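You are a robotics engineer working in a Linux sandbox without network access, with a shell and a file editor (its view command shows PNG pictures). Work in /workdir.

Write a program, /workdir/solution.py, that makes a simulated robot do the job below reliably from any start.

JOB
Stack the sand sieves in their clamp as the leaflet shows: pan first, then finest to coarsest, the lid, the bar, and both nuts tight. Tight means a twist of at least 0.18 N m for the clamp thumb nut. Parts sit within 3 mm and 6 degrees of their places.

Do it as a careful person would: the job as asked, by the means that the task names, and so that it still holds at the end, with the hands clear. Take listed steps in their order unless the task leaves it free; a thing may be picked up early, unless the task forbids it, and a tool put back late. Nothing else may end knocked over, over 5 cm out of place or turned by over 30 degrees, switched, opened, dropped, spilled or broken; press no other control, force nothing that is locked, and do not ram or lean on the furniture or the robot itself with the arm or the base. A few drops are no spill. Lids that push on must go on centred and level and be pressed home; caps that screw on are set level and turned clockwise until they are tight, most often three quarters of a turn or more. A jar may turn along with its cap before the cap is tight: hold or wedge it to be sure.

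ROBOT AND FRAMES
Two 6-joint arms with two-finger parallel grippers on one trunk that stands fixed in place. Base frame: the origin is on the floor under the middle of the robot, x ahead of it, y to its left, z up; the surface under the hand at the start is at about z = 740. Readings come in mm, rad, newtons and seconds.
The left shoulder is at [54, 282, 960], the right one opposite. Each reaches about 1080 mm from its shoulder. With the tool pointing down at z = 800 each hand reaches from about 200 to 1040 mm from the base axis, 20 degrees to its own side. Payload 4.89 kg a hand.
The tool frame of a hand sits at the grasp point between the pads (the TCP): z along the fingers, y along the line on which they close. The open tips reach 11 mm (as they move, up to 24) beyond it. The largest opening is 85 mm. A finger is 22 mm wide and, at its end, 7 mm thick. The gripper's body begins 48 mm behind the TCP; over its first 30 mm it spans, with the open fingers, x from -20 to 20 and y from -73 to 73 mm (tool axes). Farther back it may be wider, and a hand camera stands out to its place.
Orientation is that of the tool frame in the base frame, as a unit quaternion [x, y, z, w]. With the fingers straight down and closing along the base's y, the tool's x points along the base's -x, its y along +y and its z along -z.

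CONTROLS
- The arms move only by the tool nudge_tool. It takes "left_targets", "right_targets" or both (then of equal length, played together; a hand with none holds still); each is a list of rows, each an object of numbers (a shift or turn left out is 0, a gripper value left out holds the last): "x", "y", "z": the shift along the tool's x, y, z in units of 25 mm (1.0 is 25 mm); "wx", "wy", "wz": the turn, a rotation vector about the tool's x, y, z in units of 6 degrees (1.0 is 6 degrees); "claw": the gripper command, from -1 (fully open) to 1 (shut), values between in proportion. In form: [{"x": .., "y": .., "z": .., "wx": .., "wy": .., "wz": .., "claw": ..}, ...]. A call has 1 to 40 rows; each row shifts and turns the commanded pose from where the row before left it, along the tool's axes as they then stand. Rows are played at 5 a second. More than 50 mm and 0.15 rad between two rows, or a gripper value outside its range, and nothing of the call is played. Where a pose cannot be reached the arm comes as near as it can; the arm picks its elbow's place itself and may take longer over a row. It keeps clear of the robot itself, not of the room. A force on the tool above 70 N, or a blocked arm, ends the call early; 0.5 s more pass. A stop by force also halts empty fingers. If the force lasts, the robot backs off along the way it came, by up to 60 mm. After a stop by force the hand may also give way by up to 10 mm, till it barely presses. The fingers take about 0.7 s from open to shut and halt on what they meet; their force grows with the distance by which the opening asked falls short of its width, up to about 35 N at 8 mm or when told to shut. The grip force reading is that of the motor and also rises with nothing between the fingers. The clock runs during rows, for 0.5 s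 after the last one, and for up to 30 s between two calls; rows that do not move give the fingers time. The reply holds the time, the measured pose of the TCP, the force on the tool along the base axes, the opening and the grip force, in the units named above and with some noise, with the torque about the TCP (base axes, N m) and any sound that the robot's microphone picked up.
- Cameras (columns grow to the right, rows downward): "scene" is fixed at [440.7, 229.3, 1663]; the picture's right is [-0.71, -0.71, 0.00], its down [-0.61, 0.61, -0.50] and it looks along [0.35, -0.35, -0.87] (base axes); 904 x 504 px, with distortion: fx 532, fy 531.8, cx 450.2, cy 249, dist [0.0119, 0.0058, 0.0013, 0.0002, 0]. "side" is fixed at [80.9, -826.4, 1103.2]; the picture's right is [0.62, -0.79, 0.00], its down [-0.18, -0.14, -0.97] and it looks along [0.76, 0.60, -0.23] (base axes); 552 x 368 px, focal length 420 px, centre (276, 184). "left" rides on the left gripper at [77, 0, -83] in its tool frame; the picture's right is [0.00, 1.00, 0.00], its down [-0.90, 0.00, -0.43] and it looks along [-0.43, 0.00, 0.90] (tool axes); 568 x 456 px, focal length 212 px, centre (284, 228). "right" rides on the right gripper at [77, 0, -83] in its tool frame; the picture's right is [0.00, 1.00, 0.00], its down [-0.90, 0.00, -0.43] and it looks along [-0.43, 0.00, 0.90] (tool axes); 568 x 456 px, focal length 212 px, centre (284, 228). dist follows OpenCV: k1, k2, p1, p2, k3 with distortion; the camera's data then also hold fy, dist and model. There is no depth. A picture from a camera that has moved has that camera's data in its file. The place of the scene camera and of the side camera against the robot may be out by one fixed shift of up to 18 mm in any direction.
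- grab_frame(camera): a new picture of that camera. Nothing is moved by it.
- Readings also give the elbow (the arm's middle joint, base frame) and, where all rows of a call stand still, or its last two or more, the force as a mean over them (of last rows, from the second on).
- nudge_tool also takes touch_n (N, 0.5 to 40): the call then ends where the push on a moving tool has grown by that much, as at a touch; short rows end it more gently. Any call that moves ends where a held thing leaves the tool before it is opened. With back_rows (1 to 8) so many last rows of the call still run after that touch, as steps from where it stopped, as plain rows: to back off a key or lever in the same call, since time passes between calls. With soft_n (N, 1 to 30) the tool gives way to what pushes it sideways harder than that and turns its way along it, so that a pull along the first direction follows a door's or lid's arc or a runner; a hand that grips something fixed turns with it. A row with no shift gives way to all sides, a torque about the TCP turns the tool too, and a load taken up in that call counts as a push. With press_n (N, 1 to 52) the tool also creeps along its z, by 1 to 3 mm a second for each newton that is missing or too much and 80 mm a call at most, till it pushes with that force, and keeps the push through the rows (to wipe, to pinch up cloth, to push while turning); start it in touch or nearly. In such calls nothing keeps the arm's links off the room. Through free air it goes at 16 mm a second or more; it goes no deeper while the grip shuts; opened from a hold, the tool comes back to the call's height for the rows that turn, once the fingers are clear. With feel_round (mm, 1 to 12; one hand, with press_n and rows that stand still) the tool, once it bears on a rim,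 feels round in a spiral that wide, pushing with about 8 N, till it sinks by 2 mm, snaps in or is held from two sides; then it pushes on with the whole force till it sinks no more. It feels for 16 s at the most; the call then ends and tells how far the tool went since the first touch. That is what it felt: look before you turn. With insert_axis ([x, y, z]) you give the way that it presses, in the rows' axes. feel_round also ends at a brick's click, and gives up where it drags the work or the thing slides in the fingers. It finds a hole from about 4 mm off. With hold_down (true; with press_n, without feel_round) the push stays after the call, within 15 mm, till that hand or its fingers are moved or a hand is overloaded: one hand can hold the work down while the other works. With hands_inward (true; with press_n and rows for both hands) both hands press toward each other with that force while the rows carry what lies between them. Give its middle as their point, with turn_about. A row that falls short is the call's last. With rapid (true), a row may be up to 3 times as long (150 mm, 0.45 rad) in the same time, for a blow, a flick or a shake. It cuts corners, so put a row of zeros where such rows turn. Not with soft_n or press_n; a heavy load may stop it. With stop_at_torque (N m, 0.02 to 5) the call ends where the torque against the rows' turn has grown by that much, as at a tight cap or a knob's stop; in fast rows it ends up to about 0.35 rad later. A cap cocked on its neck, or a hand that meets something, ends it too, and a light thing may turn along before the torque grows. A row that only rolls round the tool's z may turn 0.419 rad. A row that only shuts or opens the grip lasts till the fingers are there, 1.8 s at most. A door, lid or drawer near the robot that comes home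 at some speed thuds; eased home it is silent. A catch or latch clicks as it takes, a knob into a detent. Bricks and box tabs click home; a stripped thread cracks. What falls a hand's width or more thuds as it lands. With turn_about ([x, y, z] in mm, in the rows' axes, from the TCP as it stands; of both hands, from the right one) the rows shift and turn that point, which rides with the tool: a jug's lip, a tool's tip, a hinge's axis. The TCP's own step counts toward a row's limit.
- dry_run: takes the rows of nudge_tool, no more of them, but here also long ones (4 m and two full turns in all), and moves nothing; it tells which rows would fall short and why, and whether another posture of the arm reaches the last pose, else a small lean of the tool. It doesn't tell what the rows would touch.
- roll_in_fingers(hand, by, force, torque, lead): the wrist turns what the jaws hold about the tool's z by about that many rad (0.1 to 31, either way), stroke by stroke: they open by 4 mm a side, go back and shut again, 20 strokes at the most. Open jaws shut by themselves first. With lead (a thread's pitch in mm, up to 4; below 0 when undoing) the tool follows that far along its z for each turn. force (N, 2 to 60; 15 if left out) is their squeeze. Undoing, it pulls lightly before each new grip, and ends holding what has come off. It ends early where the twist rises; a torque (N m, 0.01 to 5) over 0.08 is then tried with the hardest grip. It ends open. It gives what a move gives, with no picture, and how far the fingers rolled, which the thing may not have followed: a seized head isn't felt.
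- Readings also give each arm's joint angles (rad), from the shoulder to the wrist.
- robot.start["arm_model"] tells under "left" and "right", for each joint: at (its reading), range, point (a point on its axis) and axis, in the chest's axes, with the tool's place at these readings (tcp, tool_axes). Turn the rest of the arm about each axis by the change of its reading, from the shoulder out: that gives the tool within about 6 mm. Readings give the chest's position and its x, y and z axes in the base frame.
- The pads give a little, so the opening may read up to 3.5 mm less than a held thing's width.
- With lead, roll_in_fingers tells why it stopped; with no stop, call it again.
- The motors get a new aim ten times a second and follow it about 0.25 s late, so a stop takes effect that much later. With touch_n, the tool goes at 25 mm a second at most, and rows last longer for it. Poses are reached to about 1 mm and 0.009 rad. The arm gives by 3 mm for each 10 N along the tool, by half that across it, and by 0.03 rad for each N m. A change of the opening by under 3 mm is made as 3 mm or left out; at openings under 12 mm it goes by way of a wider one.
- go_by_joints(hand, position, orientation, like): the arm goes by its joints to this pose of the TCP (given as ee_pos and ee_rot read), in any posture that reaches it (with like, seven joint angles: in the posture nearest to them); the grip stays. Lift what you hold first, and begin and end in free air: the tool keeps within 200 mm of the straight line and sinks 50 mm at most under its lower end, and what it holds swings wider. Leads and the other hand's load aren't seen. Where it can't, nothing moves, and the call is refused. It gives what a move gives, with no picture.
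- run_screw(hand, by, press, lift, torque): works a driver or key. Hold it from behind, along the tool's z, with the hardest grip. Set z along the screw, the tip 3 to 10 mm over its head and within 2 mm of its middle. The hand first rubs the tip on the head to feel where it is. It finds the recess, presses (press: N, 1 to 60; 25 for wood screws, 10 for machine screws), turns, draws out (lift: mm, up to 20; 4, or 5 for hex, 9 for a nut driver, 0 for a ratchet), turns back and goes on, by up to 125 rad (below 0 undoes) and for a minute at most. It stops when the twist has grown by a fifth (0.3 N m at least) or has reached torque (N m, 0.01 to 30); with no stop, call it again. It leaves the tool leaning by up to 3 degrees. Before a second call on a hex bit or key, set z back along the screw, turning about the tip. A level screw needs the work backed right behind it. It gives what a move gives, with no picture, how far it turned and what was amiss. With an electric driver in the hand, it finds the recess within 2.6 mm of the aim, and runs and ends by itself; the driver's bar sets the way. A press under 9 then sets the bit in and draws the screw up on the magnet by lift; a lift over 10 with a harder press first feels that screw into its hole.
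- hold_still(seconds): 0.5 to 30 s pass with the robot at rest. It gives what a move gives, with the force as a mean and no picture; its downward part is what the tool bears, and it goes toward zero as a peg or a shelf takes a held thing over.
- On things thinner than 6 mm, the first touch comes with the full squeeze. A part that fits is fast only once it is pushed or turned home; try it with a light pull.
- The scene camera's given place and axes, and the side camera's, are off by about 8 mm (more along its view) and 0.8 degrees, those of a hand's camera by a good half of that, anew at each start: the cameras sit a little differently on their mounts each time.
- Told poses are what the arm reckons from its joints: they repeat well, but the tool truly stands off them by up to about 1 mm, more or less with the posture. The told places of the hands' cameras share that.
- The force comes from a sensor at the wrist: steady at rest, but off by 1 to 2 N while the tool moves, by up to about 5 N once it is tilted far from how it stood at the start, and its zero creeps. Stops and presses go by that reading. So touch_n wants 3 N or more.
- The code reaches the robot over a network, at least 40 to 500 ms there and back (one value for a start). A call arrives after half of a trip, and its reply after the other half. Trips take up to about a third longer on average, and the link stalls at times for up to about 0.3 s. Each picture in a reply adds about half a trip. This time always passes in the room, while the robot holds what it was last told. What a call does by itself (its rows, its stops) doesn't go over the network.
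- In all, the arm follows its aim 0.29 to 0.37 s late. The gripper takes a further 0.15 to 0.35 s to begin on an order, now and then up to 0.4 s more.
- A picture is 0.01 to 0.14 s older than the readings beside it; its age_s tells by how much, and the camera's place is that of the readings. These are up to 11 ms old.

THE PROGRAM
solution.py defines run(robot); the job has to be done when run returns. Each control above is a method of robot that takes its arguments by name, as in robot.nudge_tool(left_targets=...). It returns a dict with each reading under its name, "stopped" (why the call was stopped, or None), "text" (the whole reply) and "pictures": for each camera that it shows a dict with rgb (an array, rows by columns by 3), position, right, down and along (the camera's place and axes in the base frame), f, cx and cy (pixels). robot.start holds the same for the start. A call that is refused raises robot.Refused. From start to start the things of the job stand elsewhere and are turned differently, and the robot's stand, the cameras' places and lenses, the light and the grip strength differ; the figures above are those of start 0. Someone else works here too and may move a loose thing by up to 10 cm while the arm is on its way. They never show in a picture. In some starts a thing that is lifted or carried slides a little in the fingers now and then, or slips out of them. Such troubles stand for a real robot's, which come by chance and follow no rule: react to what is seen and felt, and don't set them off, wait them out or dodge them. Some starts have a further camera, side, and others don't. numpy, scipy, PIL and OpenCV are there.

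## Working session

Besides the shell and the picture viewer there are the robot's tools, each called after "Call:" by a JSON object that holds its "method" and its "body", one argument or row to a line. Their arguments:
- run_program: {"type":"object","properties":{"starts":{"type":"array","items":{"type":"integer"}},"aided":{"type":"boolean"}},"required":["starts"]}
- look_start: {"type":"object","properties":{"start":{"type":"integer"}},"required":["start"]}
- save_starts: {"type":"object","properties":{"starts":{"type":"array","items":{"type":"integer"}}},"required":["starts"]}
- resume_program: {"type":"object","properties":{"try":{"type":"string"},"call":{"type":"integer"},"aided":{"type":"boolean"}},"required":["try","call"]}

Start 0 reads:
t: 0.0
left_ee_pos: [666.1, 258.0, 995.6]
left_ee_rot: [0.0, 1.0, 0.0, 0.0]
left_ft_force: [0.0, 0.0, 0.0]
left_ft_torque: [0.0, 0.0, 0.0]
left_finger_gap: 85.2
left_grip_force: 0.1
left_joint angles: [0.045, 0.337, 0.0, 1.553, 1.89, 1.571, 0.045]
left_elbow: [200.1, 407.0, 1361.0]
right_ee_pos: [625.4, -382.8, 1059.2]
right_ee_rot: [0.001, 1.0, -0.001, 0.0]
right_ft_force: [0.0, 0.0, 0.0]
right_ft_torque: [0.0, 0.0, 0.0]
right_finger_gap: 85.2
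right_grip_force: 0.1
right_joint angles: [-0.171, 0.157, 0.0, 1.616, 1.773, 1.573, -0.171]
right_elbow: [127.1, -425.0, 1380.1]
chest position: [0.0, 0.1, 960.1]
chest axes: [[1.0, -0.0004, 0.0], [0.0004, 1.0, 0.0], [0.0, 0.0, 1.0]]
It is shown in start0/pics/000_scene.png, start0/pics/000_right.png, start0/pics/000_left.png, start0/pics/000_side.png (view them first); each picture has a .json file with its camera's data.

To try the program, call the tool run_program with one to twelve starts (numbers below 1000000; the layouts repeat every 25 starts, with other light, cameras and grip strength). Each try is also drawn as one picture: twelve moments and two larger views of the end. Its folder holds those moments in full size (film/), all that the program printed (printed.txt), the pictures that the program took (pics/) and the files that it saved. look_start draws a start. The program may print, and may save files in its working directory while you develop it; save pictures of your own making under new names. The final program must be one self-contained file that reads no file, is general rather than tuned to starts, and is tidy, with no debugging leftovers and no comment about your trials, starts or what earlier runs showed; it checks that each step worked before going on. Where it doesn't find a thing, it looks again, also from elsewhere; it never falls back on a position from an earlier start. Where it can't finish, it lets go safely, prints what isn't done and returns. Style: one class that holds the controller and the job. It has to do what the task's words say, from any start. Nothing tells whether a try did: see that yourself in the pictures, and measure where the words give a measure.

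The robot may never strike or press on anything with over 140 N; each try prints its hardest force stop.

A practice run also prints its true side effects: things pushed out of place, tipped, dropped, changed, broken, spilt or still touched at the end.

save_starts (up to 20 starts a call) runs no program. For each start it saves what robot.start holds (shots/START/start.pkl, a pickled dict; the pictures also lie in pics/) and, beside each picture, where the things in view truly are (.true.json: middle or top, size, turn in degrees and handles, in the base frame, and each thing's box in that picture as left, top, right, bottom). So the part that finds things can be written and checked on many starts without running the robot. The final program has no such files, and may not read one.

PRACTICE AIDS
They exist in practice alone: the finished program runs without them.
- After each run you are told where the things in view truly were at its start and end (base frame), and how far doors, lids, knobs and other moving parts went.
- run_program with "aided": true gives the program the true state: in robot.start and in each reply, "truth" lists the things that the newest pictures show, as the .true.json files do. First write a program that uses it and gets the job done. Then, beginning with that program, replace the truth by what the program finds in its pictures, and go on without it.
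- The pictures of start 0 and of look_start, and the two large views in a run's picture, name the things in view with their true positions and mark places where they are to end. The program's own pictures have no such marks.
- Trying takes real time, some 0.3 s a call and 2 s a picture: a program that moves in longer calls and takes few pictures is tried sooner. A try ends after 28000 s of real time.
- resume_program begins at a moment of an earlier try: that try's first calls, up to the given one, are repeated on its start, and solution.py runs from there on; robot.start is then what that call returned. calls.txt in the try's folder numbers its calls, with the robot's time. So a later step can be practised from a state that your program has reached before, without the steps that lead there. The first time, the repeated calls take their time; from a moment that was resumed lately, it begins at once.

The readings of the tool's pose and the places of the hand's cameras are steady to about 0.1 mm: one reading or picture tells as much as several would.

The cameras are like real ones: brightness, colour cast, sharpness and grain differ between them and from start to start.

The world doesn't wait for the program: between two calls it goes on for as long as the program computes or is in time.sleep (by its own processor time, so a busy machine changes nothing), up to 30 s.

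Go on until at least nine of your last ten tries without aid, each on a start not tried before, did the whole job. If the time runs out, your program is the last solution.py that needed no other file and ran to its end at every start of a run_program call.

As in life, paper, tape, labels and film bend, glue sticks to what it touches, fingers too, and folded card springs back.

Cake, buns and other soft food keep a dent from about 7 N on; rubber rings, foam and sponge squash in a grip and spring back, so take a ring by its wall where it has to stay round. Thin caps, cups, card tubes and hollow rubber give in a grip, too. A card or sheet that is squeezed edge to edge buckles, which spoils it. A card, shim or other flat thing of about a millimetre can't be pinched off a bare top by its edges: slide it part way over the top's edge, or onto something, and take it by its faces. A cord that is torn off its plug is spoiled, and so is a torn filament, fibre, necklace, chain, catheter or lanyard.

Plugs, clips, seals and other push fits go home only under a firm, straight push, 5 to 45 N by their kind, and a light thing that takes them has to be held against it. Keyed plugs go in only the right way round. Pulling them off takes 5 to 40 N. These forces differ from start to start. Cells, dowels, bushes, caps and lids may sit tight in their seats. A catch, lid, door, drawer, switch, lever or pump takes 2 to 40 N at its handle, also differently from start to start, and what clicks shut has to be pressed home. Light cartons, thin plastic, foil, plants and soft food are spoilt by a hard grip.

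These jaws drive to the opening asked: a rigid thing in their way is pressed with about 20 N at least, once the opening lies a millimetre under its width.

```bash
cd /workdir; ls -laR . | head -60; cat start0/pics/*.json; nproc; free -g
```

```text
.:
total 16
drwxr-xr-x  4 agent agent 4096 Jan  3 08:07 .
drwxr-xr-x 22 root  root  4096 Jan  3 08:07 ..
drwxr-xr-x  2 agent agent 4096 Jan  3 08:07 pics
drwxr-xr-x  3 agent agent 4096 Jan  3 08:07 start0

./pics:
total 8
drwxr-xr-x 2 agent agent 4096 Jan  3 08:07 .
drwxr-xr-x 4 agent agent 4096 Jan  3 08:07 ..

./start0:
total 12
drwxr-xr-x 3 agent agent 4096 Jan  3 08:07 .
drwxr-xr-x 4 agent agent 4096 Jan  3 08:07 ..
drwxr-xr-x 2 agent agent 4096 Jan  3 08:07 pics

./start0/pics:
total 1564
drwxr-xr-x 2 agent agent   4096 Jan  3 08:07 .
drwxr-xr-x 3 agent agent   4096 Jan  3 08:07 ..
-rw-r--r-- 1 agent agent    192 Jan  1  1970 000_left.json
-rw-r--r-- 1 agent agent 324975 Jan  1  1970 000_left.png
-rw-r--r-- 1 agent agent    193 Jan  1  1970 000_right.json
-rw-r--r-- 1 agent agent 405078 Jan  1  1970 000_right.png
-rw-r--r-- 1 agent agent    274 Jan  1  1970 000_scene.json
-rw-r--r-- 1 agent agent 578731 Jan  1  1970 000_scene.png
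-rw-r--r-- 1 agent agent    195 Jan  1  1970 000_side.json
-rw-r--r-- 1 agent agent 258951 Jan  1  1970 000_side.png
{"position": [589.8, 258.9, 1078.9], "right": [0.0006, 1.0, 0.0015], "down": [0.9024, -0.0012, 0.4308], "along": [0.4308, 0.001, -0.9024], "f": 212.2, "cx": 284.0, "cy": 228.0, "age_s": 0.034}{"position": [548.0, -382.7, 1141.2], "right": [0.001, 1.0, -0.0014], "down": [0.9019, -0.0003, 0.432], "along": [0.432, -0.0017, -0.9019], "f": 212.2, "cx": 284.0, "cy": 228.0, "age_s": 0.039}{"position": [440.7, 229.3, 1663.0], "right": [-0.7083, -0.7059, 0.0], "down": [-0.6128, 0.6149, -0.4963], "along": [0.3504, -0.3515, -0.8681], "f": 532.0, "cx": 450.2, "cy": 249.0, "fy": 531.8, "dist": [0.0119, 0.0058, 0.0013, 0.0002, 0], "model": "radial", "age_s": 0.021}{"position": [80.9, -826.4, 1103.2], "right": [0.619, -0.7854, 0.0], "down": [-0.1833, -0.1445, -0.9724], "along": [0.7637, 0.6019, -0.2334], "f": 419.9, "cx": 276.0, "cy": 184.0, "age_s": 0.041}2
               total        used        free      shared  buff/cache   available
Mem:               3           0           3           0           0           3
Swap:              0           0           0
```

View /workdir/start0/pics/000_scene.png

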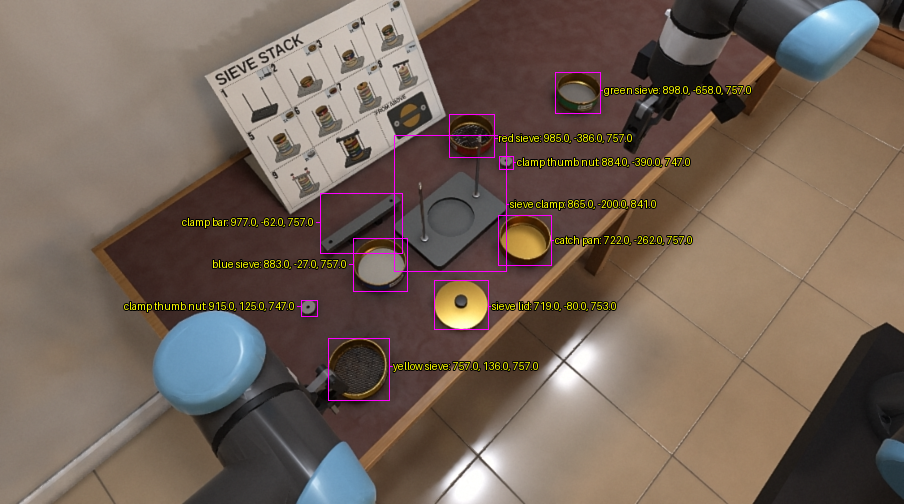

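View /workdir/start0/pics/000_right.png

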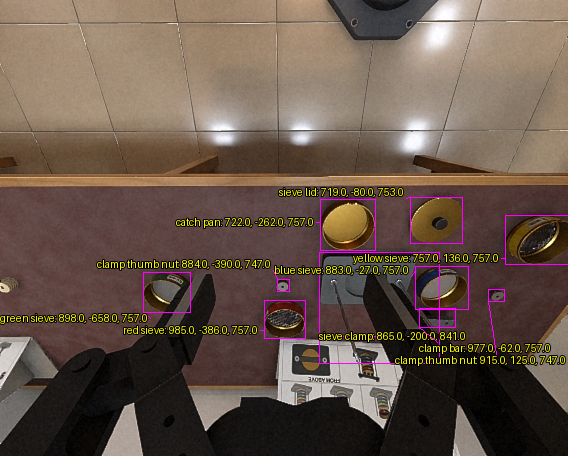

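View /workdir/start0/pics/000_left.png

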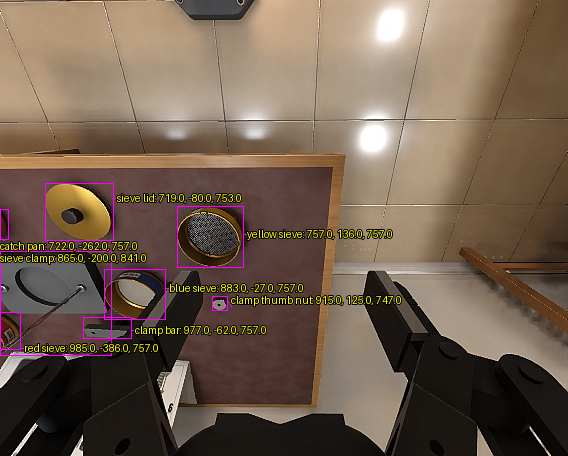

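View /workdir/start0/pics/000_side.png

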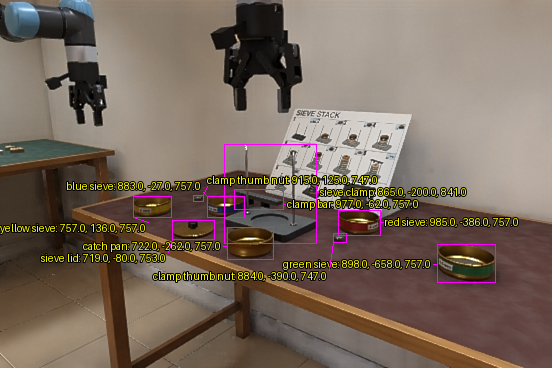

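Call:
{"method": "save_starts", "body": {
  "starts": [0,1,2,3,4,5,6,7,8,9,10,11,12,13,14,15,16,17,18,19]
}}

```text
shots/0: start.pkl, pics/000_scene.true.json, pics/000_right.true.json, pics/000_left.true.json, pics/000_side.true.json
shots/1: start.pkl, pics/000_scene.true.json, pics/000_right.true.json, pics/000_left.true.json, pics/000_side.true.json
shots/2: start.pkl, pics/000_scene.true.json, pics/000_right.true.json, pics/000_left.true.json, pics/000_side.true.json
shots/3: start.pkl, pics/000_scene.true.json, pics/000_right.true.json, pics/000_left.true.json, pics/000_side.true.json
shots/4: start.pkl, pics/000_scene.true.json, pics/000_right.true.json, pics/000_left.true.json, pics/000_side.true.json
shots/5: start.pkl, pics/000_scene.true.json, pics/000_right.true.json, pics/000_left.true.json, pics/000_side.true.json
shots/6: start.pkl, pics/000_scene.true.json, pics/000_right.true.json, pics/000_left.true.json, pics/000_side.true.json
shots/7: start.pkl, pics/000_scene.true.json, pics/000_right.true.json, pics/000_left.true.json, pics/000_side.true.json
shots/8: start.pkl, pics/000_scene.true.json, pics/000_right.true.json, pics/000_left.true.json, pics/000_side.true.json
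shots/9: start.pkl, pics/000_scene.true.json, pics/000_right.true.json, pics/000_left.true.json, pics/000_side.true.json
shots/10: start.pkl, pics/000_scene.true.json, pics/000_right.true.json, pics/000_left.true.json, pics/000_side.true.json
shots/11: start.pkl, pics/000_scene.true.json, pics/000_right.true.json, pics/000_left.true.json, pics/000_side.true.json
shots/12: start.pkl, pics/000_scene.true.json, pics/000_right.true.json, pics/000_left.true.json, pics/000_side.true.json
shots/13: start.pkl, pics/000_scene.true.json, pics/000_right.true.json, pics/000_left.true.json, pics/000_side.true.json
shots/14: start.pkl, pics/000_scene.true.json, pics/000_right.true.json, pics/000_left.true.json, pics/000_side.true.json
shots/15: start.pkl, pics/000_scene.true.json, pics/000_right.true.json, pics/000_left.true.json, pics/000_side.true.json
shots/16: start.pkl, pics/000_scene.true.json, pics/000_right.true.json, pics/000_left.true.json, pics/000_side.true.json
shots/17: start.pkl, pics/000_scene.true.json, pics/000_right.true.json, pics/000_left.true.json, pics/000_side.true.json
shots/18: start.pkl, pics/000_scene.true.json, pics/000_right.true.json, pics/000_left.true.json, pics/000_side.true.json
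shots/19: start.pkl, pics/000_scene.true.json, pics/000_right.true.json, pics/000_left.true.json, pics/000_side.true.json
```

```bash
cd /workdir; ls shots/0 shots/0/pics shots/1/pics; cat shots/0/pics/000_scene.true.json; echo; python3 -c "
import pickle
d=pickle.load(open('shots/0/start.pkl','rb'))
for k,v in d.items():
    if k=='pictures':
        for c,p in v.items(): print(c,{a:(b if a!='rgb' else b.shape) for a,b in p.items()})
    else: print(k,v)
"; python3 -c "import cv2,scipy,numpy,sys;print(cv2.__version__,scipy.__version__,numpy.__version__,sys.version)"; pip list 2>/dev/null; which gcc g++ cc
```

```text
shots/0:
pics
start.pkl

shots/0/pics:
000_left.json
000_left.png
000_left.true.json
000_right.json
000_right.png
000_right.true.json
000_scene.json
000_scene.png
000_scene.true.json
000_side.json
000_side.png
000_side.true.json

shots/1/pics:
000_left.json
000_left.png
000_left.true.json
000_right.json
000_right.png
000_right.true.json
000_scene.json
000_scene.png
000_scene.true.json
000_side.json
000_side.png
000_side.true.json
{"time_s": 0.0, "things": [{"name": "sieve clamp", "centre": [865.0, -200.0, 841.0], "size": [200.0, 136.0, 202.0], "yaw": -90.0, "tilt": 0, "foot_top_z": [740.0, 942.0], "box": [394, 135, 506, 271]}, {"name": "catch pan", "centre": [722.0, -262.0, 757.0], "size": [102.0, 102.0, 34.0], "yaw": 5.0, "tilt": 0, "foot_top_z": [740.0, 774.0], "box": [498, 215, 551, 265]}, {"name": "blue sieve", "centre": [883.0, -27.0, 757.0], "size": [102.0, 102.0, 34.0], "yaw": 89.0, "tilt": 0, "foot_top_z": [740.0, 774.0], "box": [353, 238, 407, 291]}, {"name": "green sieve", "centre": [898.0, -658.0, 757.0], "size": [102.0, 102.0, 34.0], "yaw": 59.0, "tilt": 0, "foot_top_z": [740.0, 774.0], "box": [555, 72, 600, 113]}, {"name": "yellow sieve", "centre":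 [757.0, 136.0, 757.0], "size": [102.0, 102.0, 34.0], "yaw": -60.0, "tilt": 0, "foot_top_z": [740.0, 774.0], "box": [328, 338, 389, 400]}, {"name": "red sieve", "centre": [985.0, -386.0, 757.0], "size": [102.0, 102.0, 34.0], "yaw": 164.0, "tilt": 0, "foot_top_z": [740.0, 774.0], "box": [449, 114, 494, 157]}, {"name": "sieve lid", "centre": [719.0, -80.0, 753.0], "size": [100.0, 100.0, 27.0], "yaw": 82.0, "tilt": 0, "foot_top_z": [740.0, 767.0], "box": [434, 280, 488, 329]}, {"name": "clamp bar", "centre": [977.0, -62.0, 757.0], "size": [180.0, 24.0, 34.0], "yaw": 85.0, "tilt": 0, "foot_top_z": [740.0, 774.0], "box": [320, 193, 402, 253]}, {"name": "clamp thumb nut", "centre": [915.0, 125.0, 747.0], "size": [28.0, 28.0, 14.0], "yaw": -102.0, "tilt": 0, "foot_top_z": [740.0, 754.0], "box": [301, 300, 317, 316]}, {"name": "clamp thumb nut", "centre": [884.0, -390.0, 747.0], "size": [28.0, 28.0, 14.0], "yaw": 132.0, "tilt": 0, "foot_top_z": [740.0, 754.0], "box": [499, 156, 513, 169]}]}
stopped None
text t: 0.0
left_ee_pos: [666.1, 258.0, 995.6]
left_ee_rot: [0.0, 1.0, 0.0, 0.0]
left_ft_force: [0.0, 0.0, 0.0]
left_ft_torque: [0.0, 0.0, 0.0]
left_finger_gap: 85.2
left_grip_force: 0.1
left_joint angles: [0.045, 0.337, 0.0, 1.553, 1.89, 1.571, 0.045]
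left_elbow: [200.1, 407.0, 1361.0]
right_ee_pos: [625.4, -382.8, 1059.2]
right_ee_rot: [0.001, 1.0, -0.001, 0.0]
right_ft_force: [0.0, 0.0, 0.0]
right_ft_torque: [0.0, 0.0, 0.0]
right_finger_gap: 85.2
right_grip_force: 0.1
right_joint angles: [-0.171, 0.157, 0.0, 1.616, 1.773, 1.573, -0.171]
right_elbow: [127.1, -425.0, 1380.1]
chest position: [0.0, 0.1, 960.1]
chest axes: [[1.0, -0.0004, 0.0], [0.0004, 1.0, 0.0], [0.0, 0.0, 1.0]]
t 0.0
left_ee_pos [666.1, 258.0, 995.6]
left_ee_rot [0.0, 1.0, 0.0, 0.0]
left_ft_force [0.0, 0.0, 0.0]
left_ft_torque [0.0, 0.0, 0.0]
left_finger_gap 85.2
left_grip_force 0.1
left_joint angles [0.045, 0.337, 0.0, 1.553, 1.89, 1.571, 0.045]
left_elbow [200.1, 407.0, 1361.0]
right_ee_pos [625.4, -382.8, 1059.2]
right_ee_rot [0.001, 1.0, -0.001, 0.0]
right_ft_force [0.0, 0.0, 0.0]
right_ft_torque [0.0, 0.0, 0.0]
right_finger_gap 85.2
right_grip_force 0.1
right_joint angles [-0.171, 0.157, 0.0, 1.616, 1.773, 1.573, -0.171]
right_elbow [127.1, -425.0, 1380.1]
chest position [0.0, 0.1, 960.1]
chest axes [[1.0, -0.0004, 0.0], [0.0004, 1.0, 0.0], [0.0, 0.0, 1.0]]
scene {'position': array([ 440.7,  229.3, 1663. ]), 'right': array([-0.7083, -0.7059,  0.    ]), 'down': array([-0.6128,  0.6149, -0.4963]), 'along': array([ 0.3504, -0.3515, -0.8681]), 'f': 532.0, 'cx': 450.2, 'cy': 249.0, 'fy': 531.8, 'dist': array([0.0119, 0.0058, 0.0013, 0.0002, 0.    ]), 'model': 'radial', 'age_s': 0.021, 'rgb': (504, 904, 3)}
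right {'position': array([ 548. , -382.7, 1141.2]), 'right': array([ 0.001 ,  1.    , -0.0014]), 'down': array([ 9.019e-01, -3.000e-04,  4.320e-01]), 'along': array([ 0.432 , -0.0017, -0.9019]), 'f': 212.2, 'cx': 284.0, 'cy': 228.0, 'age_s': 0.039, 'rgb': (456, 568, 3)}
left {'position': array([ 589.8,  258.9, 1078.9]), 'right': array([6.0e-04, 1.0e+00, 1.5e-03]), 'down': array([ 0.9024, -0.0012,  0.4308]), 'along': array([ 0.4308,  0.001 , -0.9024]), 'f': 212.2, 'cx': 284.0, 'cy': 228.0, 'age_s': 0.034, 'rgb': (456, 568, 3)}
side {'position': array([  80.9, -826.4, 1103.2]), 'right': array([ 0.619 , -0.7854,  0.    ]), 'down': array([-0.1833, -0.1445, -0.9724]), 'along': array([ 0.7637,  0.6019, -0.2334]), 'f': 419.9, 'cx': 276.0, 'cy': 184.0, 'age_s': 0.041, 'rgb': (368, 552, 3)}
arm_model {'left': {'at': [0.04555, 0.33755, 0.0, 1.55387, 1.89089, 1.5708, 0.0452], 'range': [[-2.96706, 2.96706], [-1.65806, 1.95477], [0.0, 0.0], [0.03491, 2.86234], [-1.15192, 4.76475], [-2.96706, 2.96706], [-3.05433, 3.05433]], 'point': [[60.0, 420.0, 0.0], [53.7, 282.1, 0.0], [53.7, 282.1, 0.0], [200.3, 406.6, 401.0], [571.9, 389.7, 277.5], [566.1, 262.8, 277.5], [666.0, 258.2, 177.4]], 'axis': [[0.0, 0.0, -1.0], [0.0455, 0.999, 0.0], [0.0, 0.0, 0.0], [0.0455, 0.999, 0.0], [-0.0455, -0.999, 0.0], [0.999, -0.0455, -0.0005], [0.0005, 0.0, 1.0]], 'slides': [False, False, False, False, False, False, False], 'tcp': [665.9, 258.2, 35.4], 'tool_axes': [[-1.0, 0.0004, 0.0005], [0.0004, 1.0, 0.0], [-0.0005, 0.0, -1.0]]}, 'right': {'at': [-0.17157, 0.15725, 0.0, 1.61565, 1.77395, 1.57324, -0.17104], 'range': [[-2.96706, 2.96706], [-1.65806, 1.95477], [0.0, 0.0], [0.03491, 2.86234], [-1.15192, 4.76475], [-2.96706, 2.96706], [-3.05433, 3.05433]], 'point': [[60.0, -420.0, 0.0], [83.6, -284.0, 0.0], [83.6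, -284.0, 0.0], [126.8, -424.5, 419.7], [505.2, -490.1, 341.1], [526.9, -364.9, 341.1], [625.5, -382.3, 241.2]], 'axis': [[0.0, 0.0, 1.0], [0.1708, 0.9853, 0.0], [0.0, 0.0, 0.0], [0.1708, 0.9853, 0.0], [-0.1708, -0.9853, 0.0], [-0.9853, 0.1708, -0.0011], [0.0006, -0.0026, -1.0]], 'slides': [False, False, False, False, False, False, False], 'tcp': [625.6, -382.6, 99.1], 'tool_axes': [[-1.0, 0.0005, -0.0006], [0.0005, 1.0, -0.0026], [0.0006, -0.0026, -1.0]]}}
4.12.0 1.16.1 2.3.5 3.13.15 (main, Aug  5 2026, 12:25:43) [GCC 15.3.0]which: no gcc in (/usr/local/sbin:/usr/local/bin:/usr/sbin:/usr/bin:/sbin:/bin)
which: no g++ in (/usr/local/sbin:/usr/local/bin:/usr/sbin:/usr/bin:/sbin:/bin)
which: no cc in (/usr/local/sbin:/usr/local/bin:/usr/sbin:/usr/bin:/sbin:/bin)
```

Call:
{"method": "save_starts", "body": {
  "starts": [25,26,27,28,29,30,31,32,33,34,35,36,37,38,39,40,41,42,43,44]
}}

```text
shots/25: start.pkl, pics/000_scene.true.json, pics/000_right.true.json, pics/000_left.true.json, pics/000_side.true.json
shots/26: start.pkl, pics/000_scene.true.json, pics/000_right.true.json, pics/000_left.true.json, pics/000_side.true.json
shots/27: start.pkl, pics/000_scene.true.json, pics/000_right.true.json, pics/000_left.true.json, pics/000_side.true.json
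shots/28: start.pkl, pics/000_scene.true.json, pics/000_right.true.json, pics/000_left.true.json, pics/000_side.true.json
shots/29: start.pkl, pics/000_scene.true.json, pics/000_right.true.json, pics/000_left.true.json, pics/000_side.true.json
shots/30: start.pkl, pics/000_scene.true.json, pics/000_right.true.json, pics/000_left.true.json, pics/000_side.true.json
shots/31: start.pkl, pics/000_scene.true.json, pics/000_right.true.json, pics/000_left.true.json, pics/000_side.true.json
shots/32: start.pkl, pics/000_scene.true.json, pics/000_right.true.json, pics/000_left.true.json, pics/000_side.true.json
shots/33: start.pkl, pics/000_scene.true.json, pics/000_right.true.json, pics/000_left.true.json, pics/000_side.true.json
shots/34: start.pkl, pics/000_scene.true.json, pics/000_right.true.json, pics/000_left.true.json, pics/000_side.true.json
shots/35: start.pkl, pics/000_scene.true.json, pics/000_right.true.json, pics/000_left.true.json, pics/000_side.true.json
shots/36: start.pkl, pics/000_scene.true.json, pics/000_right.true.json, pics/000_left.true.json, pics/000_side.true.json
shots/37: start.pkl, pics/000_scene.true.json, pics/000_right.true.json, pics/000_left.true.json, pics/000_side.true.json
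shots/38: start.pkl, pics/000_scene.true.json, pics/000_right.true.json, pics/000_left.true.json, pics/000_side.true.json
shots/39: start.pkl, pics/000_scene.true.json, pics/000_right.true.json, pics/000_left.true.json, pics/000_side.true.json
shots/40: start.pkl, pics/000_scene.true.json, pics/000_right.true.json, pics/000_left.true.json, pics/000_side.true.json
shots/41: start.pkl, pics/000_scene.true.json, pics/000_right.true.json, pics/000_left.true.json, pics/000_side.true.json
shots/42: start.pkl, pics/000_scene.true.json, pics/000_right.true.json, pics/000_left.true.json, pics/000_side.true.json
shots/43: start.pkl, pics/000_scene.true.json, pics/000_right.true.json, pics/000_left.true.json, pics/000_side.true.json
shots/44: start.pkl, pics/000_scene.true.json, pics/000_right.true.json, pics/000_left.true.json, pics/000_side.true.json
```

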